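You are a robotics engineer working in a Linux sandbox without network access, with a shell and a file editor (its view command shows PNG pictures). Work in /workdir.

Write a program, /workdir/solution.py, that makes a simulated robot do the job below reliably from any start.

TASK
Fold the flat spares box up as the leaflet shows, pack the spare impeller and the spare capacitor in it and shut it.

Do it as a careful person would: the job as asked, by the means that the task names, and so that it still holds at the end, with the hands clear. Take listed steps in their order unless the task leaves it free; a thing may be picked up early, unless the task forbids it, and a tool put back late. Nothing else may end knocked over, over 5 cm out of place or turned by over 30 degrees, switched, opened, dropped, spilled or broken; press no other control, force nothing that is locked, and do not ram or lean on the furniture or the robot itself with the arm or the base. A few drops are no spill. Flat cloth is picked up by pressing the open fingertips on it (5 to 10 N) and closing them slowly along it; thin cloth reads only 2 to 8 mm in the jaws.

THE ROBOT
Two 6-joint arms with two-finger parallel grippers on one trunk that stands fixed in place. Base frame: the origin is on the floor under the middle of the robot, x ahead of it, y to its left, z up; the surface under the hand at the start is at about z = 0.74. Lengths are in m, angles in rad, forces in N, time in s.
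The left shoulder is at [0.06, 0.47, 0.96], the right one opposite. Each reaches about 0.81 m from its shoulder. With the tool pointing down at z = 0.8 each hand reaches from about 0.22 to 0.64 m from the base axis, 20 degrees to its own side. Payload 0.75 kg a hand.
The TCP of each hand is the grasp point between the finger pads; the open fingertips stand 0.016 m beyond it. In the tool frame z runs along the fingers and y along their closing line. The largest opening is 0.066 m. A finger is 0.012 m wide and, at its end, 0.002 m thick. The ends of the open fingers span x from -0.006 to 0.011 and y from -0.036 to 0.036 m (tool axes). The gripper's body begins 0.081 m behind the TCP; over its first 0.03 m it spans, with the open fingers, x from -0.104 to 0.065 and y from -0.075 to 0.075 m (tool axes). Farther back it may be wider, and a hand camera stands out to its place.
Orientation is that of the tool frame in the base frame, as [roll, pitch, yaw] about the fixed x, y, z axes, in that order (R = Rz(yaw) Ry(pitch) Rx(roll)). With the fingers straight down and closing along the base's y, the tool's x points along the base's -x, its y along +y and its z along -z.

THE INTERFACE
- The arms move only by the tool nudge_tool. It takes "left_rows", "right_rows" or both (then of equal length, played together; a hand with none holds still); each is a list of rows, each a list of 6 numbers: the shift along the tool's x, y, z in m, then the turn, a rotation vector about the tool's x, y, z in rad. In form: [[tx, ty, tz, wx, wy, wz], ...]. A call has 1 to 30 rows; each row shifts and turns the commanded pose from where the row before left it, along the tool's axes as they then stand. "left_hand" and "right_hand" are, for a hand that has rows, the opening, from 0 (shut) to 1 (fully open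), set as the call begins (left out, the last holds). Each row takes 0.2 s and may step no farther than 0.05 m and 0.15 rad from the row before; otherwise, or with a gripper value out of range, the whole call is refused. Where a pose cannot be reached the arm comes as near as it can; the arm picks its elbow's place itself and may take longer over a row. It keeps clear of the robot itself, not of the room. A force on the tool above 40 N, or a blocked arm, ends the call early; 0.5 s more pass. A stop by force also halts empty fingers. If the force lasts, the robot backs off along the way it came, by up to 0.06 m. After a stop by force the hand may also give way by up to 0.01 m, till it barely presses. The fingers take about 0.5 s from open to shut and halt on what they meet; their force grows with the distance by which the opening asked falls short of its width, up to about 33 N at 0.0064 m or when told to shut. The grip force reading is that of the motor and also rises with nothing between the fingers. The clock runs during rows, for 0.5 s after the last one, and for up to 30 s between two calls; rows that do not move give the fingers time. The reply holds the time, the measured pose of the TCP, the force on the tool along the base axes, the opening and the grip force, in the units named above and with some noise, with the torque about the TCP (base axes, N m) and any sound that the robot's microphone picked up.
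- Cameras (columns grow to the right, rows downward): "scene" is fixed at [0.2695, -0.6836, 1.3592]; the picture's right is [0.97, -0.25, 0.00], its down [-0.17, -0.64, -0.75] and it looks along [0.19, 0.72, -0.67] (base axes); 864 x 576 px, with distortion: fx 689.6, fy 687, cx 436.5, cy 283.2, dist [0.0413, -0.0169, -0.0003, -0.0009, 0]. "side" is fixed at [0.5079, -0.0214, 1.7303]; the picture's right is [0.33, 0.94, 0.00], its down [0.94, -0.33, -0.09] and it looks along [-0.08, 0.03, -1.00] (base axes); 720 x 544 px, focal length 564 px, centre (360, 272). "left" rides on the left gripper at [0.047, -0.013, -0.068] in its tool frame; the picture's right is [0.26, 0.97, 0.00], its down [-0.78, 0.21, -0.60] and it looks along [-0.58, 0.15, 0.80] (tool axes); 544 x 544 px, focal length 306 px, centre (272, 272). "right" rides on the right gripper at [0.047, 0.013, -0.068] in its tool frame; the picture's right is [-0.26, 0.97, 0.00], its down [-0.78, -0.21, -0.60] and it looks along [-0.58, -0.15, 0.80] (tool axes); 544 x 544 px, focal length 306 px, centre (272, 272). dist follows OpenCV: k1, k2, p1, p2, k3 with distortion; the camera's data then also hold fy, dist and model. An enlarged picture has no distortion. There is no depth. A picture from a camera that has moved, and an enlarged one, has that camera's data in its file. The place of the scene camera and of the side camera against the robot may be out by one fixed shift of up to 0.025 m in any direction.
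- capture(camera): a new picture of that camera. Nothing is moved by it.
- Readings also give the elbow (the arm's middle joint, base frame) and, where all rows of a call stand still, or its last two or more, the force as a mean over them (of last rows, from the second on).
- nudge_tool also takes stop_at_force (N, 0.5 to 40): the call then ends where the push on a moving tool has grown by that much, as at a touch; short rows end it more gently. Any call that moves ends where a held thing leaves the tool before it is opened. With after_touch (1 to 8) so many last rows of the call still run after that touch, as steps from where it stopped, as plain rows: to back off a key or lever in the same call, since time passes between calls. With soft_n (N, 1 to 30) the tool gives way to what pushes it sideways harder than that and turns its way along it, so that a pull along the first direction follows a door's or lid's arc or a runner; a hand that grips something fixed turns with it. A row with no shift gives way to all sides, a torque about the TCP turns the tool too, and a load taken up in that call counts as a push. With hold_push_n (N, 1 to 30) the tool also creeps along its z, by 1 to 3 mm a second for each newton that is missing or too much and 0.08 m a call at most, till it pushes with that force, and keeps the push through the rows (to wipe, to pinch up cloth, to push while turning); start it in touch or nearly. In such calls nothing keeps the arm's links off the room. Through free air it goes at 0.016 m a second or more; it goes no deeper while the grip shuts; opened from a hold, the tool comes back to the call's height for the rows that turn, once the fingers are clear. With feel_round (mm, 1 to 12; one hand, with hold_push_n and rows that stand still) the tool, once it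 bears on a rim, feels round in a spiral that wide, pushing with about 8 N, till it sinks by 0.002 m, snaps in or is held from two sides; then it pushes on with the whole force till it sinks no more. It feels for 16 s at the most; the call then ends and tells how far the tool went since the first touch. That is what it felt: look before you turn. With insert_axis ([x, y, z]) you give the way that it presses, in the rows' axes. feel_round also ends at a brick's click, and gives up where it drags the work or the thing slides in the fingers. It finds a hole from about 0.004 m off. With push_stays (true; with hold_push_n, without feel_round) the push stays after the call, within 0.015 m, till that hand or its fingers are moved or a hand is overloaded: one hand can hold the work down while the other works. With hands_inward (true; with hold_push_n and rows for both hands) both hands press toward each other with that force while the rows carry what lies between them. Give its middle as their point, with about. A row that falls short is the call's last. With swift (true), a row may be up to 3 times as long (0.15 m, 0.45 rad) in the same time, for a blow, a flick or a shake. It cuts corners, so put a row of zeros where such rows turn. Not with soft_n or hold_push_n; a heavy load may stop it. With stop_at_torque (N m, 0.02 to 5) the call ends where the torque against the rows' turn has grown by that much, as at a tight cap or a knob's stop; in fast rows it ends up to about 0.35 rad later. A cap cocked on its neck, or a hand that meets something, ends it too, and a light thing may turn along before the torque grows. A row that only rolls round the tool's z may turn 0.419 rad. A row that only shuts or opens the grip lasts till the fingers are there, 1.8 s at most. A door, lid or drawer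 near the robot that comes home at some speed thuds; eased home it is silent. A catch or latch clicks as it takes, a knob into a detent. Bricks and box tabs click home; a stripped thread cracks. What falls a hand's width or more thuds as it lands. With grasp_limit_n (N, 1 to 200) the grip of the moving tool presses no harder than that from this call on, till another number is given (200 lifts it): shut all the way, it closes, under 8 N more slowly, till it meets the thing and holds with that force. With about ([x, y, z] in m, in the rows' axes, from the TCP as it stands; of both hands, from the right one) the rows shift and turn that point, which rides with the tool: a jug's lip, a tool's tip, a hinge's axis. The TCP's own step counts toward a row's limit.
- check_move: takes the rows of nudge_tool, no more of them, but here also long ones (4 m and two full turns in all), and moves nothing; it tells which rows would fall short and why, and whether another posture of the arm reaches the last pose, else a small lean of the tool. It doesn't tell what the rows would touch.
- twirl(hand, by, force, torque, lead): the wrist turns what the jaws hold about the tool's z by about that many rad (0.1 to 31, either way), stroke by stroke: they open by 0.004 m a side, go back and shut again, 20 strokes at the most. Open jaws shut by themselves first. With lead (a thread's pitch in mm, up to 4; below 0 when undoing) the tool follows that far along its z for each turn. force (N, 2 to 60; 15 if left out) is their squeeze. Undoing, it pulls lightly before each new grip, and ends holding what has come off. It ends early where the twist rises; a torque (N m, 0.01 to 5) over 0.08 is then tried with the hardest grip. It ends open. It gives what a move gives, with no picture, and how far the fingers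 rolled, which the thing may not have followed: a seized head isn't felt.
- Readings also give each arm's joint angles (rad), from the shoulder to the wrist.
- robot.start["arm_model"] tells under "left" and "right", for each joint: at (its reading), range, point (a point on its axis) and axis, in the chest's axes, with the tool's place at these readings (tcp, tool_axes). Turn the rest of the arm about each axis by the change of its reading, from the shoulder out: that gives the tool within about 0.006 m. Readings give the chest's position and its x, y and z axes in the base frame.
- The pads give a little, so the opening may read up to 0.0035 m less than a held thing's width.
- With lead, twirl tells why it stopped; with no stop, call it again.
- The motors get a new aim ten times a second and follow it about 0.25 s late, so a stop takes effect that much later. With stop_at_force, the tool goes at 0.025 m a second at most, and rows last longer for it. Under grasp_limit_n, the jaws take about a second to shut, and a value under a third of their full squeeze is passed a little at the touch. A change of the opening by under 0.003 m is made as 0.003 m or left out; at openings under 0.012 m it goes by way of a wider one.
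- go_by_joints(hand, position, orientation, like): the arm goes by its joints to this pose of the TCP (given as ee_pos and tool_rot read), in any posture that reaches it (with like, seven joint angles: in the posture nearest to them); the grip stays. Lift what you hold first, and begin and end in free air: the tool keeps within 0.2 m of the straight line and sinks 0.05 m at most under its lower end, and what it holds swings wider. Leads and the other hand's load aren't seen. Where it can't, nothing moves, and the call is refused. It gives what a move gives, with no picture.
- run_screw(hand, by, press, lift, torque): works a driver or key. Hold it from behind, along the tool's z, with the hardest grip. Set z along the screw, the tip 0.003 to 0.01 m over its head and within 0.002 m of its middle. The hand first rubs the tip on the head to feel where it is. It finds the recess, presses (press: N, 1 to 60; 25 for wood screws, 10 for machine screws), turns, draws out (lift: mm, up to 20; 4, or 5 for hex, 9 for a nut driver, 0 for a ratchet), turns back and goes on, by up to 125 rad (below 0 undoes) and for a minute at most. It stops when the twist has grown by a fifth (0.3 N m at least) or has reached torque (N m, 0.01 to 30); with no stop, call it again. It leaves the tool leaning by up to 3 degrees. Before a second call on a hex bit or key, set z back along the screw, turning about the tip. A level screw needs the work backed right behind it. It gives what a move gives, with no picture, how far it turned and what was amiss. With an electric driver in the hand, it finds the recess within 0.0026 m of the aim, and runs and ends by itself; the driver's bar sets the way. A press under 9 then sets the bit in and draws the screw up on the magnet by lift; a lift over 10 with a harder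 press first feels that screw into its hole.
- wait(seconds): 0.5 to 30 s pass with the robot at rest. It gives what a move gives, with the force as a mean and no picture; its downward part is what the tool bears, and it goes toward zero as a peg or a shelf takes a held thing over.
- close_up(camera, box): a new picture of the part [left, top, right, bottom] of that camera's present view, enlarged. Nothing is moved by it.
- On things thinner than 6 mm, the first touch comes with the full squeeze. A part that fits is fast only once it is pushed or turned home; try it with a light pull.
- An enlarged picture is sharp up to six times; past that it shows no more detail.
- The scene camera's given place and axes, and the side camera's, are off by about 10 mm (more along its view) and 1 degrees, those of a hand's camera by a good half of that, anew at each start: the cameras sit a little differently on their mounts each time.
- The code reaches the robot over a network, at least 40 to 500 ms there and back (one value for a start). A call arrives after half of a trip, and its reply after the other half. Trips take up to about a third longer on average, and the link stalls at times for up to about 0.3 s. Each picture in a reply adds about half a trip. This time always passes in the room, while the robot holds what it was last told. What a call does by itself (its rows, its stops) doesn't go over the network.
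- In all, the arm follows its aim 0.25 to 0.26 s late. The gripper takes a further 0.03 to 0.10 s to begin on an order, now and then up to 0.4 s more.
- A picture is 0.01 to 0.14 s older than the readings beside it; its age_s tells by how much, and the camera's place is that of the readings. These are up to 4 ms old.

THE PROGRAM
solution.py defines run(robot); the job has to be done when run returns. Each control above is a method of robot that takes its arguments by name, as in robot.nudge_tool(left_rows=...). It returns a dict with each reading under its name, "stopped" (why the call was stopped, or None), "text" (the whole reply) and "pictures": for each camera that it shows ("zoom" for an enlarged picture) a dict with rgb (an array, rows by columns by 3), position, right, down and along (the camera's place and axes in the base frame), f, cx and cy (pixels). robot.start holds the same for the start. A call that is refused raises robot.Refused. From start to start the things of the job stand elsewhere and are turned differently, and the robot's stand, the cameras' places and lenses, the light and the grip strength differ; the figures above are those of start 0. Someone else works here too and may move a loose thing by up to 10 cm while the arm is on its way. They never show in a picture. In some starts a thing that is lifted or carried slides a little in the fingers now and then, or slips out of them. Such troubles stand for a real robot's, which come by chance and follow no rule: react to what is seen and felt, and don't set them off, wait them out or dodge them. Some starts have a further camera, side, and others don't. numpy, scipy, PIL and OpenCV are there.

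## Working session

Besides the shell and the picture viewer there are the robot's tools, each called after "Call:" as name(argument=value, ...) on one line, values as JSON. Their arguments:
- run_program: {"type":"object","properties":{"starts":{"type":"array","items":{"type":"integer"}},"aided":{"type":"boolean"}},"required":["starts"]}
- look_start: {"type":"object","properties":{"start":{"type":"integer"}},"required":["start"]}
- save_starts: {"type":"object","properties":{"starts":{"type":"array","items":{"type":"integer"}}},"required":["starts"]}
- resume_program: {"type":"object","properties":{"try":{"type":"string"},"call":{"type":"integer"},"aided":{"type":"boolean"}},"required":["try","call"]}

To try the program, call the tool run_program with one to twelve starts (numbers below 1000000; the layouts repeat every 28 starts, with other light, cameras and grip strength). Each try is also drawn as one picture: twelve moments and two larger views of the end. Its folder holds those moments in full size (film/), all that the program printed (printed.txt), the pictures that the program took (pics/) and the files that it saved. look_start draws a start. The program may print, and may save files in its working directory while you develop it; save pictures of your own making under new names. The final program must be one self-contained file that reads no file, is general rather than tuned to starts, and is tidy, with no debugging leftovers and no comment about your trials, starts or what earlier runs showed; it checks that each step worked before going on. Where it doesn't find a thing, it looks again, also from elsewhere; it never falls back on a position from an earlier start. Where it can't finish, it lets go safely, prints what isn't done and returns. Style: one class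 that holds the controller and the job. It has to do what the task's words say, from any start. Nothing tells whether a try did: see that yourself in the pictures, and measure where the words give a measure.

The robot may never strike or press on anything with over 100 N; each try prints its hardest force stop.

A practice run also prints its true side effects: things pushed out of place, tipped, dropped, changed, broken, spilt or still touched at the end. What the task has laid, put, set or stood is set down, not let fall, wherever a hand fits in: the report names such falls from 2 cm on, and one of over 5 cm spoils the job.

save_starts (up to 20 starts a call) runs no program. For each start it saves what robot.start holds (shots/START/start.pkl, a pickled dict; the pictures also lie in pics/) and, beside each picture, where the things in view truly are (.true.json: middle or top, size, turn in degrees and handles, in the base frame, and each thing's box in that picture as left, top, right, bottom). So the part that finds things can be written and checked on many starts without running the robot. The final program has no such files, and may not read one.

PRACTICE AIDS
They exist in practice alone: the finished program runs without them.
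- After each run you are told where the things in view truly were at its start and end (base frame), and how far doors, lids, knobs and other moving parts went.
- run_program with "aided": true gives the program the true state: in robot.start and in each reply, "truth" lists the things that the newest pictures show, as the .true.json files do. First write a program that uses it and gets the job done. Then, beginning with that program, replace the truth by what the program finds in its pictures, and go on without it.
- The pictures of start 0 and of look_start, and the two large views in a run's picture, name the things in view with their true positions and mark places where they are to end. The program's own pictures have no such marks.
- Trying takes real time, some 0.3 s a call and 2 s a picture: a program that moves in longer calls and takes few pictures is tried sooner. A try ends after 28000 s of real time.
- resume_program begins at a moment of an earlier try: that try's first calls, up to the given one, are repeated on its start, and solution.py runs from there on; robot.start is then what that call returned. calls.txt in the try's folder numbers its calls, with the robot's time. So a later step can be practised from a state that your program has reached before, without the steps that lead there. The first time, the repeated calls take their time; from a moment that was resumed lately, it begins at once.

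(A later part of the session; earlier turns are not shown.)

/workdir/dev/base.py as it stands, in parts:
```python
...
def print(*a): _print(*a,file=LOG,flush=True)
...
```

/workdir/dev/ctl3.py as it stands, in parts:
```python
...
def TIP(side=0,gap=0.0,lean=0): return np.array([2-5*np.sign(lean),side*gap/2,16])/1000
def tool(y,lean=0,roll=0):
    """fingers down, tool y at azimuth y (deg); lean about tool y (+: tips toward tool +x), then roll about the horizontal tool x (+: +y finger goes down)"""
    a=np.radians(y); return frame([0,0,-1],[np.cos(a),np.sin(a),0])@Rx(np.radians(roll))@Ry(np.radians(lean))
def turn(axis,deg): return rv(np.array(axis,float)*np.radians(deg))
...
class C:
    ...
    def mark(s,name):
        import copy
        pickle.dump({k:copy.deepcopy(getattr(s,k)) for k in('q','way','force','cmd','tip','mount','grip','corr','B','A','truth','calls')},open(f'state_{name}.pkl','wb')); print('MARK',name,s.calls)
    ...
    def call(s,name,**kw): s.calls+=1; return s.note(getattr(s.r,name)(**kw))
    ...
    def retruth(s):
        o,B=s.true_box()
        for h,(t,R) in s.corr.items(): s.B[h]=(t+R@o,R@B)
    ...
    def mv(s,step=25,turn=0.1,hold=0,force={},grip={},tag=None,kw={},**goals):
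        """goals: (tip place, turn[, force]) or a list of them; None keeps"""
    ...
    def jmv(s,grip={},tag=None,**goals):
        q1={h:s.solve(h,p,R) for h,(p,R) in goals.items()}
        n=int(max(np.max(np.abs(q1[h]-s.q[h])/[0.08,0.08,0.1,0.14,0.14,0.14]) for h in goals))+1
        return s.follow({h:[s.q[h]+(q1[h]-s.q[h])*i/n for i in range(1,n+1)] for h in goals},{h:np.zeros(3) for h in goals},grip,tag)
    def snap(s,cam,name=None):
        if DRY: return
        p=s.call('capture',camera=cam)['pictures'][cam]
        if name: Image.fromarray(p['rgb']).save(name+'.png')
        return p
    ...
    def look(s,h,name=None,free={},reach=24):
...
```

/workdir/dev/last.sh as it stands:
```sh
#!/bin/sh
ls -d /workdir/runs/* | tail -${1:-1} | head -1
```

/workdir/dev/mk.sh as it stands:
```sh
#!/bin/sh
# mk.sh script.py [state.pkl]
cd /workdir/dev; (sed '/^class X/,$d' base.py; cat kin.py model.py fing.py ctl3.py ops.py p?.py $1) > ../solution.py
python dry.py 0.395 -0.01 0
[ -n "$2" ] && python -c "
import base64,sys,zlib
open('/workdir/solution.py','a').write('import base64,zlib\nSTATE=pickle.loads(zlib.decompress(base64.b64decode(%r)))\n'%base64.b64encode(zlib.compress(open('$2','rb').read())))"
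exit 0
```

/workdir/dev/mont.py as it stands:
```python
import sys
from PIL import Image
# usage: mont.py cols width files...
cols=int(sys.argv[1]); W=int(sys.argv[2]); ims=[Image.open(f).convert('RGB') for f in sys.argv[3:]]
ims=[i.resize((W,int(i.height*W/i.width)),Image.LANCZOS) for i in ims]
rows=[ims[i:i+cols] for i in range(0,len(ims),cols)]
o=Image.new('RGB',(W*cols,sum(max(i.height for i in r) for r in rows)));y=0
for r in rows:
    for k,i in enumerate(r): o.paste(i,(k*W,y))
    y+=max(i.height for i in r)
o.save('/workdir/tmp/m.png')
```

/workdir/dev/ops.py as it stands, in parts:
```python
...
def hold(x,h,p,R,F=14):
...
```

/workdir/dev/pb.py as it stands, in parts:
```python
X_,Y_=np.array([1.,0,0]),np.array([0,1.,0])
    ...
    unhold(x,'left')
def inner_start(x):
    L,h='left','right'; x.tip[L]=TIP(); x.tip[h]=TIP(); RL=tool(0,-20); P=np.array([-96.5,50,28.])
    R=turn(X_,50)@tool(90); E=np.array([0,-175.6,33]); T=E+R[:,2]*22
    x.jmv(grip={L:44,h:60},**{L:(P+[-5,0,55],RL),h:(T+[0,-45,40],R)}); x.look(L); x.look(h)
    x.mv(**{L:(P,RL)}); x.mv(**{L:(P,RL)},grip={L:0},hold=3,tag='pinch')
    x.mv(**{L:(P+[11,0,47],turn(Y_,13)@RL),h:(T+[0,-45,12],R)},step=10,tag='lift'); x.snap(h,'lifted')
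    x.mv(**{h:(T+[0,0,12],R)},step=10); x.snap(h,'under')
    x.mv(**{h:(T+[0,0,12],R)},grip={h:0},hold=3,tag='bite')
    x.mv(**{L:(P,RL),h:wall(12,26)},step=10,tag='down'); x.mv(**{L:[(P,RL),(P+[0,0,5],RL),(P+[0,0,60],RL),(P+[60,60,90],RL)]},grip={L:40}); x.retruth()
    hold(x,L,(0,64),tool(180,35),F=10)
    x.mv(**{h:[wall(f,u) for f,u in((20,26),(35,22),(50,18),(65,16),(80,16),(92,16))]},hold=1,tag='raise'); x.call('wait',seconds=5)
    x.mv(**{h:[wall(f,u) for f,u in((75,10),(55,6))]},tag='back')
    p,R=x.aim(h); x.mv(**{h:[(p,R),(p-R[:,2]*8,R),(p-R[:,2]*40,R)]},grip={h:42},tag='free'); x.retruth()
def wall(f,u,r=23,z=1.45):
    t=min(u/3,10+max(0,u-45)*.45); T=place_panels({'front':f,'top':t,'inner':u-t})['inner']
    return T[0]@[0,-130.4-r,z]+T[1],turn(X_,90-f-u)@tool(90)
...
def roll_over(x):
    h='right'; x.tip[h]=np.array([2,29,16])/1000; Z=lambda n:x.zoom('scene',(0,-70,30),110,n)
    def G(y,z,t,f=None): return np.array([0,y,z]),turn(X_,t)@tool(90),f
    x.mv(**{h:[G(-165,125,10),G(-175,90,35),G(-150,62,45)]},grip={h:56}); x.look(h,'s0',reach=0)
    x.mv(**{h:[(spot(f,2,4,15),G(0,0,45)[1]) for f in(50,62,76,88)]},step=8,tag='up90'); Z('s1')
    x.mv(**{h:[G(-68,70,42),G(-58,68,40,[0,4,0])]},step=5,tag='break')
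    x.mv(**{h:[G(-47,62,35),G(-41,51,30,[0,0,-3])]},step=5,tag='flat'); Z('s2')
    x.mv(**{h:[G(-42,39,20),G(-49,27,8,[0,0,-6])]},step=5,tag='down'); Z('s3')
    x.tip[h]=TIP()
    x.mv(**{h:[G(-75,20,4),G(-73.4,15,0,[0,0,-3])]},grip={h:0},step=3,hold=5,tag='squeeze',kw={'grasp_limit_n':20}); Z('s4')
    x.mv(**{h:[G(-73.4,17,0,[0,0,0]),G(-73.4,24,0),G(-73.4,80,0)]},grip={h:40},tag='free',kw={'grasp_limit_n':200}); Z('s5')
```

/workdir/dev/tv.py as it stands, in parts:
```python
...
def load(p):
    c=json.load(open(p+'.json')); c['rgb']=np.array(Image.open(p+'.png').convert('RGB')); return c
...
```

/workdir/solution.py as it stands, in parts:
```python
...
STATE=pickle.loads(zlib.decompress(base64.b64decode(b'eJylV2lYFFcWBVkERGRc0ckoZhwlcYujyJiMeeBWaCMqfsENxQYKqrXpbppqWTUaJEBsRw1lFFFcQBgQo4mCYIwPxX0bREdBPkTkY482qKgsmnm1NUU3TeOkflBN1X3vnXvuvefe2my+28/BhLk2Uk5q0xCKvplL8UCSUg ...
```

```bash
cd /workdir; d=$(dev/last.sh); grep -v look $d/log.txt; rm tmp/m.png; python dev/mont.py 3 400 $d/s[3-5].png
```

```text
hold l -1,171,4 e -1,1,1 F -2,4,15 g 66.0/0 | ear+=-32 ear-=-31 side+=92 rear-=-31 side-=92 rear+=-32 @[390, -25, 742] 3 0
pinch r -109,-106,33 e 1,0,-2 F 2,-2,4 g 1.8/33 | ear-=-22 side-=90 @[389, -25, 742] 2 0
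twist r -82,-38,35 e 2,2,0 F 8,11,0 g 2.0/33 | ear-=156 @[389, -26, 742] 2 0
free r -60,-73,91 e 0,-1,1 F -1,-1,-5 g 26.0/0 | ear-=89 
pinch r 111,-109,31 e 1,-3,-4 F 5,3,4 g 2.0/33 | ear+=-22 side+=90 @[385, -27, 741] 1 0
twist r 73,-27,36 e -11,13,1 F -17,-7,2 g 2.0/33 | ear+=156 back=2 @[386, -31, 745] 1 2
free r 60,-72,91 e 0,0,1 F -1,-1,-6 g 25.7/0 | ear+=89 back=-0 @[393, -30, 742] 3 0
MARK ears 94
pinch l -94,49,28 e 3,-1,0 F -5,7,2 g 1.8/33 |  @[396, -29, 742] 2 0
lift l -86,51,74 e -1,1,-1 F -8,8,2 g 1.8/33 |  @[393, -29, 768] 2 13
lift r 3,-204,31 e 3,-1,0 F -9,-3,10 g 59.4/0 |  
STOP stopped in row 4 (right hand): the force on the tool passed its limit at 40 N (the readings are from after the stop); the commanded pose is now the measured one
bite r 6,-164,28 e 6,-5,-3 F -3,-9,3 g 0.0/24 | side-=92 @[394, -23, 764] 3 11
down l -96,50,28 e 0,0,0 F 1,-1,4 g 1.8/33 | inner=1 top=1 side-=90 @[393, -28, 742] 3 0
down r 1,-147,27 e 1,0,-1 F -6,-3,4 g 0.0/24 |  
raise r 0,-67,76 e 0,0,-1 F -10,-13,0 g 0.0/24 |  @[396, -32, 741] 2 0
back r 0,-118,65 e 0,0,-1 F 9,5,-4 g 0.0/24 |  @[397, -33, 741] 3 0
free r 0,-137,100 e 0,1,0 F 7,5,-4 g 42.0/0 |  
MARK inner 117
up90 r 1,-79,69 e 1,0,-2 F -6,-5,3 g 56.1/0 |  
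break r 0,-54,70 e 0,4,2 F -7,-5,3 g 56.1/0 |  @[397, -34, 741] 3 0
flat r 1,-42,48 e 1,-1,-3 F -7,-6,3 g 56.1/0 |  
down r -3,-51,21 e -3,-2,-6 F -8,-8,2 g 56.1/0 |  
squeeze r -1,-74,12 e -1,-1,-3 F -2,-4,1 g 0.4/0 |  @[398, -34, 741] 3 0
free r 0,-71,81 e 0,2,1 F 0,-1,-4 g 40.5/0 |  
MARK front 131
```

View /workdir/tmp/m.png

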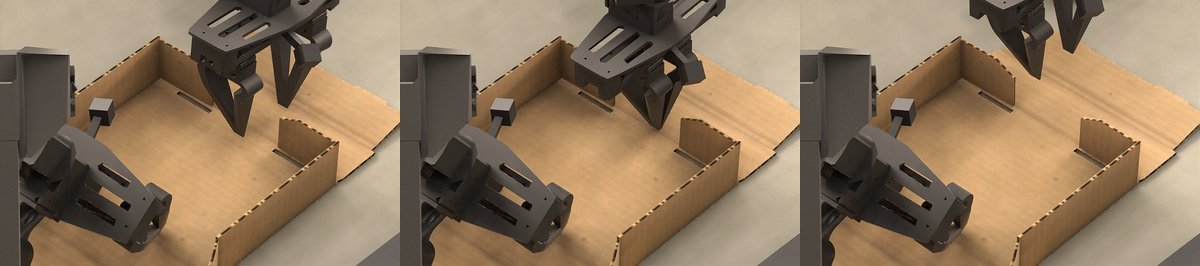

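```bash
cd /workdir; d=$(dev/last.sh); grep -n look $d/log.txt | sed -n '4,7p'; python dev/mont.py 4 330 $d/lifted.png $d/under.png runs/045_start5/lifted.png runs/045_start5/under.png; python -c "
import pickle,numpy as np
for r in ('045','047'):
  for d in pickle.load(open(f'runs/{r}_start5/data.pkl','rb')):
    if d[0]['right_finger_gap']>.055 and d[0]['right_ee_pos'][2]<.80 or d[2]=='bite': print(r,d[2],d[0]['right_ee_pos'],d[0]['right_force'],d[0]['right_finger_gap'])
" | grep -v -e over -e flat -e waited -e off -e up90 -e break -e down| tail -12
```

```text
12:  look l 96 80 0.91 [-7  7 -2] [ 0  0 -1]
13:  look r 97 62 0.45 [0 0 0] [ 2  0 -1]
21:  look l 111 51 0.6 [ 2 -9  5] [ 0  0 -1]
26:  look r 119 39 0.32 [0 0 0] [0 0 0]
045 None [0.3909, -0.086, 0.7602] [-3.7, -6.5, 14.6] 0.0658
045 None [0.3909, -0.0859, 0.7602] [-4.7, -6.7, 15.3] 0.0658
045 None [0.396, -0.0871, 0.76] [0.3, -4.6, 14.3] 0.066
045 None [0.3961, -0.0871, 0.76] [0.1, -4.9, 14.1] 0.066
045 lift [0.4088, -0.2436, 0.7839] [-5.7, -0.4, 4.6] 0.0598
045 None [0.4081, -0.1994, 0.7843] [-6.1, -3.0, 4.0] 0.0598
045 bite [0.4112, -0.1978, 0.7857] [-3.2, -1.6, 5.9] 0.0062
045 None [0.4291, -0.1855, 0.7963] [2.5, 1.4, 2.6] 0.0598
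047 lift [0.3968, -0.2537, 0.778] [-9.2, -3.1, 10.6] 0.0594
047 None [0.3988, -0.2523, 0.7781] [0.5, -1.0, 6.8] 0.0594
047 bite [0.3994, -0.2131, 0.7738] [-3.2, -8.7, 3.5] 0.0
047 None [0.4026, -0.2237, 0.788] [0.9, 0.6, 2.8] 0.0561
```

View /workdir/tmp/m.png

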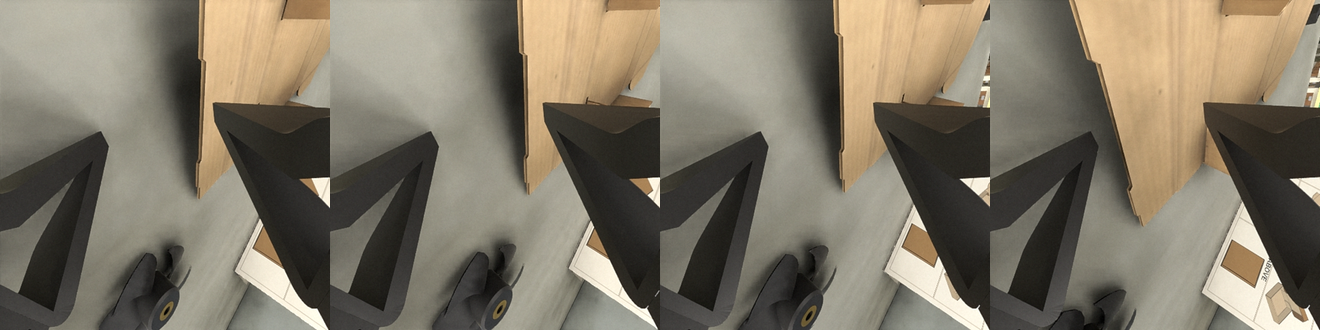

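```bash
cd /workdir/dev; python - <<'E'
s=open('pb.py').read()
s=s.replace("E=np.array([0,-175.6,33])","E=np.array([0,-175.6,41])").replace("L:(P+[11,0,47],turn(Y_,13)@RL)","L:(P+[17,0,59],turn(Y_,17)@RL)")
open('pb.py','w').write(s)
E
cat > e28.py <<'E'
def run(robot):
    x=C(robot,STATE)
    inner_start(x); x.mark('inner')
    roll_over(x); x.mark('front')
E
./mk.sh e28.py ../runs/047_start5/state_ears.pkl
```

```text
MARK inner 18
MARK front 25
time 59
```

Call:
resume_program(try="047_start5", call=94, aided=true)

```text
start 5: the program ran to its end; ended at 237 s after 38 calls; force stops 0; side effects: sp box is still touched; picture: runs/048_start5/film.png
truly, at the start (base frame, m): flat spares box middle [0.387, -0.017, 0.741], turned -14.0 degrees; spare impeller middle [0.534, -0.287, 0.752], turned -124.0 degrees; flat spares box inside top [0.387, -0.015, 0.743], turned -14.0 degrees; spare capacitor middle [0.41, 0.456, 0.752], turned 113.0 degrees; flat spares box inner wall middle [0.349, -0.166, 0.741], turned to 0.0 degrees (shut 90.0, open 0.0); flat spares box wall top middle [0.355, -0.14, 0.741], turned to -0.0 degrees (shut 90.0, open 0.0); flat spares box front wall middle [0.362, -0.114, 0.741], turned to -0.0 degrees (shut 90.0, open 0.0); flat spares box right front ear middle [0.478, -0.146, 0.741], turned to -0.0 degrees (shut 90.0, open 0.0); flat spares box left front ear middle [0.245, -0.087, 0.741], turned to -0.0 degrees (shut 90.0, open 0.0); flat spares box right side middle [0.503, -0.047, 0.741], turned to 0.0 degrees (shut 90.0, open 0.0); flat spares box left lid wing middle [0.329, 0.202, 0.741], turned to 0.0 degrees (shut 90.0, open 0.0); flat spares box left back ear middle [0.295, 0.109, 0.741], turned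 to 0.0 degrees (shut 90.0, open 0.0); flat spares box lid middle [0.435, 0.172, 0.741], turned to 0.0 degrees (shut 90.0, open 0.0); flat spares box left side middle [0.27, 0.012, 0.741], turned to 0.0 degrees (shut 90.0, open 0.0); flat spares box back wall middle [0.411, 0.08, 0.741], turned to -0.0 degrees (shut 90.0, open 0.0); flat spares box lid flap middle [0.457, 0.26, 0.741], turned to 0.0 degrees (shut 90.0, open 0.0)
truly, at the end (base frame, m): flat spares box middle [0.399, -0.018, 0.741], turned 5.0 degrees; spare impeller middle [0.534, -0.287, 0.752], turned -124.0 degrees; flat spares box inside top [0.398, -0.016, 0.743], turned 5.0 degrees; spare capacitor middle [0.41, 0.456, 0.752], turned 113.0 degrees; flat spares box back wall middle [0.39, 0.082, 0.741], turned to 0.1 degrees (shut 90.0, open 0.0); flat spares box inner wall middle [0.407, -0.111, 0.801], turned to 76.3 degrees (shut 90.0, open 0.0); flat spares box wall top middle [0.408, -0.126, 0.781], turned to 6.5 degrees (shut 90.0, open 0.0); flat spares box front wall middle [0.406, -0.109, 0.76], turned to 51.3 degrees (shut 90.0, open 0.0); flat spares box right front ear middle [0.472, -0.086, 0.765], turned to 88.7 degrees (shut 90.0, open 0.0); flat spares box left front ear middle [0.338, -0.097, 0.765], turned to 88.9 degrees (shut 90.0, open 0.0); flat spares box left back ear middle [0.281, 0.068, 0.765], turned to -30.9 degrees (shut 90.0, open 0.0); flat spares box right side middle [0.495, -0.01, 0.765], turned to 90.1 degrees (shut 90.0, open 0.0); flat spares box lid middle [0.382, 0.176, 0.742], turned to -0.0 degrees (shut 90.0, open 0.0); flat spares box left side middle [0.303, -0.026, 0.765], turned to 90.6 degrees (shut 90.0, open 0.0); flat spares box right lid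 wing middle [0.491, 0.189, 0.742], turned to 0.6 degrees (shut 90.0, open 0.0); flat spares box left lid wing middle [0.272, 0.17, 0.742], turned to 0.6 degrees (shut 90.0, open 0.0)
truly, parts that move: flat spares box inner wall turns from 90 (shut) to 0 (open) degrees: 0 at the start, 0 to 139.2 on the way, 76.3 at the end; flat spares box wall top turns from 90 (shut) to 0 (open) degrees: -0 at the start, -0 to 19.8 on the way, 6.5 at the end; flat spares box front wall turns from 90 (shut) to 0 (open) degrees: -0 at the start, -3.8 to 91.1 on the way, 51.3 at the end; flat spares box right front ear turns from 90 (shut) to 0 (open) degrees: -0 at the start, -31.7 to 156.1 on the way, 88.7 at the end; flat spares box left front ear turns from 90 (shut) to 0 (open) degrees: -0 at the start, -31 to 156.4 on the way, 88.9 at the end; flat spares box right side turns from 90 (shut) to 0 (open) degrees: 0 at the start, 0 to 92.2 on the way, 90.1 at the end; flat spares box left lid wing turns from 90 (shut) to 0 (open) degrees: 0 at the start, 0 to 0.7 on the way, 0.6 at the end; flat spares box left back ear turns from 90 (shut) to 0 (open) degrees: 0 at the start, -31 to 0 on the way, -30.9 at the end
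```

```bash
cd /workdir; d=$(dev/last.sh); cat $d/log.txt; rm tmp/m.png; python dev/mont.py 3 400 $d/s[3-5].png
```

```text
  look l 96 81 0.92 [-7  7 -2] [ 0  0 -1]
  look r 97 60 0.43 [0 0 0] [2 1 0]
pinch l -95,49,28 e 2,-1,0 F -6,8,2 g 1.8/33 | ear+=89 ear-=89 side+=89 rear-=-31 side-=90 rear+=-32 @[394, -30, 742] 3 0
lift l -80,51,86 e -1,1,-1 F -7,9,1 g 1.8/33 | side-=91 @[396, -28, 774] 2 16
lift r 3,-205,38 e 3,-1,0 F -6,-2,4 g 59.8/0 |  
bite r 5,-159,39 e 5,0,0 F -4,-2,6 g 8.4/33 | inner=9 top=6 front=-4 side-=92 back=-2 @[397, -26, 774] 2 14
down l -95,55,27 e 1,5,-1 F 1,6,15 g 1.8/33 | inner=15 top=14 front=-0 back=0 @[393, -22, 741] 3 0
down r 7,-151,30 e 7,-4,2 F -7,-12,11 g 2.9/33 |  
  look l 109 60 0.57 [  2 -10   5] [0 0 0]
hold l 2,64,6 e 2,0,3 F -7,9,10 g 66.0/0 | inner=16 top=12 @[393, -17, 741] 3 0
hold l 3,62,7 e 3,-2,4 F -2,5,11 g 66.0/0 |  
hold l 3,62,6 e 3,-2,3 F -3,3,13 g 66.0/1 |  
raise r -1,-69,79 e -1,-2,2 F -14,-19,7 g 4.2/33 | inner=67 top=15 front=54 @[400, -13, 741] 5 0
back r 8,-124,69 e 8,-5,3 F 10,1,1 g 3.1/33 | inner=54 top=5 front=21 
free r 0,-138,99 e 0,0,-2 F 8,6,-4 g 42.0/0 | inner=38 top=1 front=22 
MARK inner 118
  look r 120 50 0.46 [0 0 0] [-1 -2 -3]
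up90 r 4,-80,72 e 4,-2,1 F -9,-7,7 g 56.1/0 | inner=47 top=4 front=77 @[400, -14, 741] 5 0
break r 4,-60,72 e 4,-2,4 F -9,-12,9 g 55.7/0 | inner=57 top=11 front=91 ear+=102 ear-=102 side-=91 
flat r 4,-42,53 e 4,-1,2 F -7,-6,5 g 56.3/1 | inner=105 top=13 ear+=96 ear-=96 
down r -1,-46,26 e -1,3,-1 F -8,-7,6 g 56.3/1 | inner=139 top=11 ear+=90 ear-=90 
squeeze r -3,-66,16 e -3,8,1 F -3,1,4 g 22.0/18 | inner=137 top=20 @[399, -18, 741] 5 0
free r 0,-72,80 e 0,2,0 F -1,-1,-5 g 40.5/0 | inner=76 top=6 front=51 ear+=89 ear-=89 
MARK front 132
```

View /workdir/tmp/m.png

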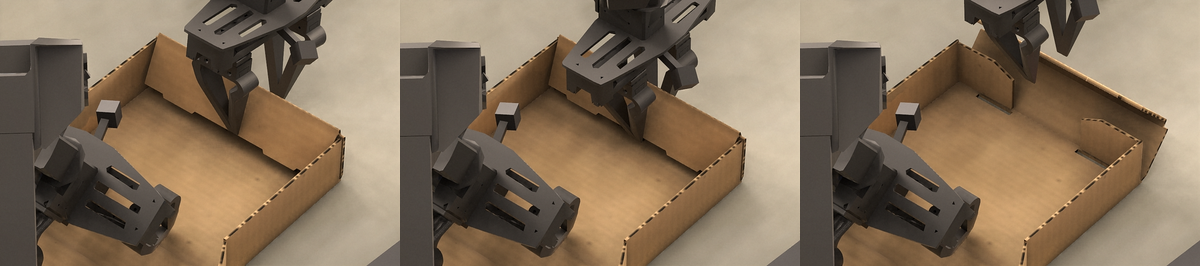

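```bash
cd /workdir/dev; python - <<'E'
s=open('pb.py').read()
a=s.index("def inner_start"); b=s.index("def wall(")
s=s[:a]+"""def inner_start(x):
    L,h='left','right'; x.tip[L]=TIP(); x.tip[h]=np.array([2,-28,16])/1000; RL=tool(0,-20); P=np.array([-96.5,40,28.])
    R=turn(X_,52)@tool(90); T=np.array([0,-156,14.])
    x.jmv(grip={L:44,h:56},**{L:(P+[0,0,55],RL),h:(T+[0,-50,25],R)}); x.look(L); x.look(h,'f0',reach=36)
    x.mv(**{L:(P,RL)}); x.mv(**{L:(P,RL)},grip={L:0},hold=3,tag='pinch')
    x.mv(**{L:(P+[18,0,62],turn(Y_,18)@RL),h:(T+[0,-45,0],R)},step=10,tag='lift')
    x.mv(**{h:(T,R)},step=10,tag='under'); x.snap(h,'under')
    x.mv(**{L:(P,RL)},step=10,tag='down'); x.mv(**{L:[(P,RL),(P+[0,0,5],RL),(P+[0,0,60],RL),(P+[60,30,80],RL)]},grip={L:40},tag='rel'); x.retruth()
    hold(x,L,(0,30),tool(180,38),F=14)
    def G(a,r=76): return np.array([0,-76.7-r*np.cos(np.radians(a))-1.5,1.45+r*np.sin(np.radians(a))]),R
    x.mv(**{h:[G(a) for a in (20,30,40,50)]},step=8,tag='raise')
    x.mv(**{h:[G(a,72) for a in (60,70,80,90,96)]},step=8,hold=1,tag='raise'); x.call('wait',seconds=5)
    p=G(50,72)[0]; x.mv(**{h:[G(a,72) for a in (80,65,50)]+[(p-R[:,2]*40,R)]},tag='free'); x.retruth()
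"""+s[b:]
s=s.replace("x.mv(**{h:[G(-165,125,10),G(-175,90,35),G(-150,62,45)]},grip={h:56}); x.look(h,'s0',reach=0)","x.mv(**{h:[G(-170,90,45),G(-170,62,45),G(-145,60,45)]},grip={h:56}); x.look(h,'s0',reach=0)")
s=s.replace("'grasp_limit_n':20","'grasp_limit_n':30")
open('pb.py','w').write(s)
E
./mk.sh e28.py ../runs/047_start5/state_ears.pkl
```

```text
MARK inner 17
MARK front 24
time 55
```

```bash
cd /workdir; ls; ls dev; wc -l dev/*.py solution.py; cat dev/mk.sh; cat dev/ctl3.py
```

```text
dev
pics
runs
shots
solution.py
start0
tmp
base.py
ctl2.py
ctl3.py
dry.py
e16.py
e17.py
e18.py
e19.py
e20.py
e21.py
e22.py
e23.py
e24.py
e25.py
e26.py
e27.py
e28.py
fing.py
id2.py
jd2.py
kin.py
last.sh
lib.py
mk.sh
model.py
mont.py
off.py
old
ops.py
pa.py
pb.py
sk.py
t1.py
tv.py
vis.py
    96 dev/base.py
   113 dev/ctl2.py
   184 dev/ctl3.py
    24 dev/dry.py
    23 dev/e16.py
    18 dev/e17.py
    18 dev/e18.py
    21 dev/e19.py
    22 dev/e20.py
     4 dev/e21.py
     6 dev/e22.py
     7 dev/e23.py
     6 dev/e24.py
     3 dev/e25.py
     7 dev/e26.py
     7 dev/e27.py
     4 dev/e28.py
    33 dev/fing.py
    14 dev/id2.py
    11 dev/jd2.py
    26 dev/kin.py
     2 dev/lib.py
   125 dev/model.py
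    11 dev/mont.py
     9 dev/off.py
    36 dev/ops.py
    44 dev/pa.py
    54 dev/pb.py
    16 dev/sk.py
     9 dev/t1.py
    13 dev/tv.py
    73 dev/vis.py
   523 solution.py
  1562 total
#!/bin/sh
# mk.sh script.py [state.pkl]
cd /workdir/dev; (sed '/^class X/,$d' base.py; cat kin.py model.py fing.py ctl3.py ops.py p?.py $1) > ../solution.py
python dry.py 0.395 -0.01 0
[ -n "$2" ] && python -c "
import base64,sys,zlib
open('/workdir/solution.py','a').write('import base64,zlib\nSTATE=pickle.loads(zlib.decompress(base64.b64decode(%r)))\n'%base64.b64encode(zlib.compress(open('$2','rb').read())))"
exit 0
NOMR={'left':np.array([[0.2558,-0.7759,-0.5767],[0.9667,0.2053,0.1526],[0,-0.5966,0.8026]]),'right':np.array([[-0.2558,-0.7759,-0.5767],[0.9667,-0.2053,-0.1526],[0,-0.5966,0.8026]])}
NOMT={'left':np.array([0.0474,-0.0127,-0.0675]),'right':np.array([0.0475,0.0126,-0.0683])}
for _h in NOMR: _u,_,_v=np.linalg.svd(NOMR[_h]); NOMR[_h]=_u@_v
KP=np.array([200.,285,400,70,300,19]); UP=np.array([0,0,1.])
def servo(q):
    p,R,e,w=fk('right',q,True); u=Rz(q[0])[:,0]; rw,rp=(w-SH)@u,(p-SH)@u
    return np.array([0,55*rw+20*(rp-rw)-2.5,5.3,-1.5,1,0])/1000,np.array([3,4.5+35*rw,9.3,2.5,6.2,3.2])/1000
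def jac(h,q):
    p,R=fk(h,q); J=np.zeros((6,6))
    for i in range(6):
        d=np.zeros(6); d[i]=1e-5; p2,R2=fk(h,q+d); J[:3,i]=(p2-p)/1e-5; J[3:,i]=logR(R2@R.T)/1e-5
    return J
def ikn(h,p,R,near):
    best=None
    for f in (False,True):
        q=ik(h,p,R,f)
        if q is None: raise RuntimeError(f'out of reach {h} {p}')
        for j in (3,5): q[j]+=2*np.pi*np.round((near[j]-q[j])/(2*np.pi))
        if best is None or np.abs(q-near).sum()<np.abs(best-near).sum(): best=q
    return best
def TIP(side=0,gap=0.0,lean=0): return np.array([2-5*np.sign(lean),side*gap/2,16])/1000
def tool(y,lean=0,roll=0):
    """fingers down, tool y at azimuth y (deg); lean about tool y (+: tips toward tool +x), then roll about the horizontal tool x (+: +y finger goes down)"""
    a=np.radians(y); return frame([0,0,-1],[np.cos(a),np.sin(a),0])@Rx(np.radians(roll))@Ry(np.radians(lean))
def turn(axis,deg): return rv(np.array(axis,float)*np.radians(deg))
BOXES={'rail':(-28,22,-75,75,-108,-78),'motor':(-45,25,-40,40,-150,-90),'brk':(-105,-30,-23,23,-140,-81),'cam':(25,68,-32,32,-100,-58),'wrist':(-22,22,-35,35,-220,-140)}
def _pts(b):
    lo,hi=np.array(b[::2],float),np.array(b[1::2],float); g=[np.linspace(l,u,max(2,int((u-l)/14)+1)) for l,u in zip(lo,hi)]
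    G=np.stack(np.meshgrid(*g),-1).reshape(-1,3); return G[((G==lo)|(G==hi)).any(1)]
BP={k:_pts(b) for k,b in BOXES.items()}
def body(h,q,g):
    p,R,e,w=fk(h,q,True); P={k:v@R.T+p*1000 for k,v in BP.items()}
    F=[(xx,s*(g/2+yy),16-d) for s in (1,-1) for d in np.linspace(0,60,9) for xx in (7+.21*d,-2.8-.35*d) for yy in (.09*d,2.3+min(.42*d,22))]
    P['fing']=np.array(F)@R.T+p*1000
    u=unit(e-w); a=unit(np.cross(u,UP)); b=np.cross(u,a)
    P['arm']=np.array([w*1000+u*d+a*i+b*j for d in range(0,300,25) for i in(-22,22) for j in(-22,22)])
    return P,p*1000,R
def sdf(P,b):
    lo,hi=np.array(b[::2]),np.array(b[1::2]); d=np.maximum(lo-P,P-hi); return (np.linalg.norm(np.maximum(d,0),axis=1)+np.minimum(d.max(1),0)).min()
class C:
    def __init__(s,robot,state=None):
        s.r=robot; s.last=robot.start; s.truth={}; s.note(robot.start); s.oldA={}; s.A={}
        s.q={}; s.way={}; s.force={}; s.cmd={}; s.tip={h:TIP() for h in H}; s.mount={}; s.grip={h:s.gap(h) for h in H}; s.corr={}
        if state: s.__dict__.update(state)
        else:
            s.B={h:s.true_box() for h in H}
            for h in H: s.keep(h); s.sync(h)
    def mark(s,name):
        import copy
        pickle.dump({k:copy.deepcopy(getattr(s,k)) for k in('q','way','force','cmd','tip','mount','grip','corr','B','A','truth','calls')},open(f'state_{name}.pkl','wb')); print('MARK',name,s.calls)
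    calls=0
    def call(s,name,**kw): s.calls+=1; return s.note(getattr(s.r,name)(**kw))
    def note(s,r):
        if 'left_ee_pos' in r: s.last=r
        for t in r.get('truth',[]) or []: s.truth[t['name'].replace('flat spares box','').strip()]=t
        return r
    def gap(s,h): return s.last[h+'_finger_gap']*1000
    def pose(s,h): return np.array(s.last[h+'_ee_pos'],float),Rot.from_euler('xyz',s.last[h+'_tool_rot']).as_matrix()
    def true_box(s):
        t=s.truth['']; return np.array([*t['centre'][:2],.74]),Rz(np.radians(t['yaw']))
    def true_angles(s): return {TRUE[k]:v['now'] for k,v in s.truth.items() if k in TRUE}
    def keep(s,h):
        o,B=s.true_box(); o1,B1=s.B[h]; s.corr[h]=(o1-B1@B.T@o,B1@B.T)
    def retruth(s):
        o,B=s.true_box()
        for h,(t,R) in s.corr.items(): s.B[h]=(t+R@o,R@B)
    def inbox(s,h,p,R): o,B=s.B[h]; return B.T@(p+R@s.tip[h]-o)*1000,B.T@R
    def aim(s,h): return s.inbox(h,*fk(h,s.q[h]))
    def at(s,h): return s.inbox(h,*s.pose(h))
    def push(s,h): return s.B[h][1].T@s.last[h+'_force']
    def solve(s,h,p,R,near=None):
        o,B=s.B[h]; R=B@R; p=o+B@np.array(p,float)/1000-R@s.tip[h]
        q=ik(h,p,R) if near is None else ikn(h,p,R,near)
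        if q is None: raise RuntimeError(f'out of reach {h} {p}')
        return q
    def sync(s,h):
        p,R=s.pose(h)
        s.call('go_by_joints',hand=h,position=list(map(float,p)),orientation=list(map(float,Rot.from_matrix(R).as_euler('xyz'))),like=list(map(float,s.last[h+'_joint angles'])))
        s.cmd[h]=(p,R); s.q[h]=ikn(h,p,R,joints(s,h)); s.way[h]=np.zeros(6); s.force[h]=np.zeros(3)
    def clear(s,qs,tag):
        n=max(len(v) for v in qs.values()); worst={}
        def low(k,d,lim):
            if d<lim and d<worst.get(k,99): worst[k]=d
        T=place_panels(s.A)
        for k in sorted({*range(0,n,2),n-1}):
            Bd={h:body(h,qs[h][min(k,len(qs[h])-1)] if h in qs else s.q[h],s.grip[h]) for h in H}
            for h,g in (H,H[::-1]):
                _,p,R=Bd[g]
                for a,P in Bd[h][0].items():
                    L=(P-p)@R
                    if np.linalg.norm(L,axis=1).min()<260:
                        for b,box in BOXES.items(): low(f'{h[0]}.{a}-{b}',sdf(L,box),14)
                    if h in qs:
                        low(f'{h[0]}.{a}-plate',sdf(P,(-500,165,-600,600,0,830)),14); low(f'{h[0]}.{a}-leaflet',sdf(P-np.outer(P[:,2]-740,[.35,0,0]),(615,900,-300,300,0,1000)),5)
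                        if a!='fing':
                            low(f'{h[0]}.{a}-table',P[:,2].min()-740,10); o,B=s.B[h]; Lb=(P-o*1000)@B
                            if Lb[:,2].min()<250:
                                for nm,(Q,t) in T.items():
                                    if t.any(): pl=np.array(PANELS[nm][3]); low(f'{h[0]}.{a}-{nm}',sdf((Lb-t)@Q,(pl[:,0].min(),pl[:,0].max(),pl[:,1].min(),pl[:,1].max(),0,3)),8)
                if h in qs:
                    q=qs[h][min(k,len(qs[h])-1)]; low(h[0]+'.reach',606-1000*np.linalg.norm(fk('right',q,True)[3]-SH),18); low(h[0]+'.q5',np.degrees(abs(q[4])),19); low(h[0]+'.limit',np.degrees(min((q-QLO).min(),(QHI-q).min())),5)
        if worst: print('   !!',tag,' '.join(f'{k}={v:.0f}' for k,v in sorted(worst.items(),key=lambda e:e[1])[:5]))
    def follow(s,qs,force={},grip={},tag='',**kw):
        paths={}; s.grip.update(grip)
        if DRY: s.clear(qs,tag or f'call {s.calls}')
        for h,Q in qs.items():
            out=[]; f0=s.force[h]; f1=np.array(force.get(h,f0),float)
            F=f1 if f1.ndim==2 else [f0+(f1-f0)*(k+1)/len(Q) for k in range(len(Q))]
            for q,f in zip(Q,F):
                s.way[h]=np.clip(s.way[h]+(q-s.q[h])/0.002,-1,1); s.q[h]=q; sag,play=servo(q)
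                out.append(fk(h,q+s.way[h]*play-sag+(jac(h,q)[:3].T@s.B[h][1]@f)/KP))
            s.force[h]=F[-1]; paths[h]=out
        n=max(len(v) for v in paths.values()); rows={h:[] for h in paths}
        for k in range(n):
            nxt={h:v[min(k,len(v)-1)] for h,v in paths.items()}
            m=int(max(max(np.linalg.norm(nxt[h][0]-s.cmd[h][0])/0.049,np.linalg.norm(logR(s.cmd[h][1].T@nxt[h][1]))/0.148) for h in paths))+1
            for h in paths:
                (p,R),(p1,R1)=s.cmd[h],nxt[h]; w=logR(R.T@R1)/m
                rows[h]+=[list(map(float,np.r_[(R@rv(w*i)).T@(p1-p)/m,w])) for i in range(m)]; s.cmd[h]=nxt[h]
        for a in range(0,len(next(iter(rows.values()))),30):
            r=s.call('nudge_tool',**{h+'_rows':v[a:a+30] for h,v in rows.items()},**{h+'_hand':g/66. for h,g in grip.items()},**kw)
            if r['stopped']:
                print('STOP',r['stopped'][:400])
                for h in H: s.sync(h)
                break
        s.show(qs,tag)
        if 'out of reach' in r['text']: raise SystemExit('short')
        return r
    def info(s):
        t=s.truth['']; A=s.true_angles(); ch=' '.join(f"{k}={A[k]:.0f}" for k in A if abs(A[k]-s.oldA.get(k,0))>1); s.oldA.update({k:A[k] for k in A if abs(A[k]-s.oldA.get(k,0))>1})
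        now=f"@{[int(v*1000) for v in t['centre']]} {t['yaw']:.0f} {t['tilt']}"; old=getattr(s,'oldP',''); s.oldP=now
        return f"| {ch} {now if now!=old else ''}"
    def show(s,hs,tag=''):
        r=s.last
        if DRY: return
        DATA.append(({k:v for k,v in r.items() if k not in('pictures','text')},dict(s.cmd),tag,dict(s.q))); pickle.dump(DATA,open('data.pkl','wb'))
        for h in (hs if tag is not None else []):
            p,R=s.at(h); q,Q=s.aim(h); I=lambda v:','.join(str(int(round(e))) for e in v)
            print(f"{tag} {h[0]} {I(p)} e {I(p-q)} F {I(s.push(h))} g {s.gap(h):.1f}/{r[h+'_finger_force']:.0f}",s.info())
        ex=[l for l in r['text'].split('\n') if not l.startswith(('left_','right_','left joints','right joints','chest','clock','stops so','stopped in'))]
        if ex: print('   TEXT',ex)
    def mv(s,step=25,turn=0.1,hold=0,force={},grip={},tag=None,kw={},**goals):
        """goals: (tip place, turn[, force]) or a list of them; None keeps"""
        goals={h:(g if isinstance(g,list) else [g]) for h,g in goals.items()}
        qs={h:[] for h in goals}; fs={h:[] for h in goals}; cur={h:(*s.aim(h),s.force[h]) for h in goals}; near=dict(s.q)
        for k in range(max(len(g) for g in goals.values())):
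            nxt={h:(*g[min(k,len(g)-1)],None)[:3] for h,g in goals.items()}
            nxt={h:[c if v is None else np.array(v,float) for v,c in zip(nxt[h],cur[h])] for h in goals}
            n=max(max(1,int(np.ceil(np.linalg.norm(nxt[h][0]-cur[h][0])/step)),int(np.ceil(np.linalg.norm(logR(cur[h][1].T@nxt[h][1]))/turn))) for h in goals)
            for h in goals:
                (p,R,f),(p1,R1,f1)=cur[h],nxt[h]; w=logR(R.T@R1)
                for i in range(1,n+1):
                    near[h]=s.solve(h,p+(p1-p)*i/n,R@rv(w*i/n),near[h]); qs[h].append(near[h]); fs[h].append(f+(f1-f)*i/n)
            cur=nxt
        for h in qs: qs[h]+=[qs[h][-1]]*hold; fs[h]+=[fs[h][-1]]*hold
        return s.follow(qs,fs,grip,tag,**kw)
    def jmv(s,grip={},tag=None,**goals):
        q1={h:s.solve(h,p,R) for h,(p,R) in goals.items()}
        n=int(max(np.max(np.abs(q1[h]-s.q[h])/[0.08,0.08,0.1,0.14,0.14,0.14]) for h in goals))+1
        return s.follow({h:[s.q[h]+(q1[h]-s.q[h])*i/n for i in range(1,n+1)] for h in goals},{h:np.zeros(3) for h in goals},grip,tag)
    def snap(s,cam,name=None):
        if DRY: return
        p=s.call('capture',camera=cam)['pictures'][cam]
        if name: Image.fromarray(p['rgb']).save(name+'.png')
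        return p
    def zoom(s,cam,P,half,name):
        if DRY: return
        c=getattr(s,'cam_'+cam,None) or s.snap(cam); setattr(s,'cam_'+cam,c); o,B=s.true_box()
        d=o+B@np.array(P)/1000-c['position']; z=d@c['along']; u=c['cx']+c['f']*(d@c['right'])/z; v=c['cy']+c['f']*(d@c['down'])/z; k=c['f']*half/z/1000; Hh,W=c['rgb'].shape[:2]
        p=s.call('close_up',camera=cam,box=[int(max(0,u-k*W/Hh)),int(max(0,v-k)),int(min(W,u+k*W/Hh)),int(min(Hh,v+k))])['pictures']['zoom']
        Image.fromarray(p['rgb']).save(name+'.png'); return p
    def look(s,h,name=None,free={},reach=24):
        if DRY: return
        c=s.snap(h)
        if h not in s.mount:
            d,_,rms=fit_mount(c,NOMR[h],NOMT[h],s.last[h+'_finger_gap']); s.mount[h]=(rv(d[:3])@NOMR[h],NOMT[h]+d[3:])
        R=camR(c)@NOMR[h].T; p=np.array(c['position'])-R@NOMT[h]; Rc=R@s.mount[h][0]; pc=p+R@s.mount[h][1]; o,B=s.B[h]
        s.A=s.true_angles(); R1,t1,A,q=track(c,Rc.T@B,Rc.T@(o-pc)*1000,s.A,free,reach); o1,B1=pc+Rc@t1/1000,Rc@R1
        pickle.dump((c,Rc.T@B,Rc.T@(o-pc)*1000,s.A,R1,t1),open(f'look{s.calls:03d}.pkl','wb'))
        if name: Image.fromarray(overlay(c,R1,t1,A)).save(name+'.png')
        a0=s.at(h)[0]
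        if q['n']>30 and q['share']>0.55: s.B[h]=(o1,B1); s.keep(h)
        print('  look',h[0],s.calls,q['n'],q['share'],np.round(s.at(h)[0]-a0).astype(int),np.round(np.degrees(logR(B1.T@B))).astype(int))
DRY=False; STATE=None
```

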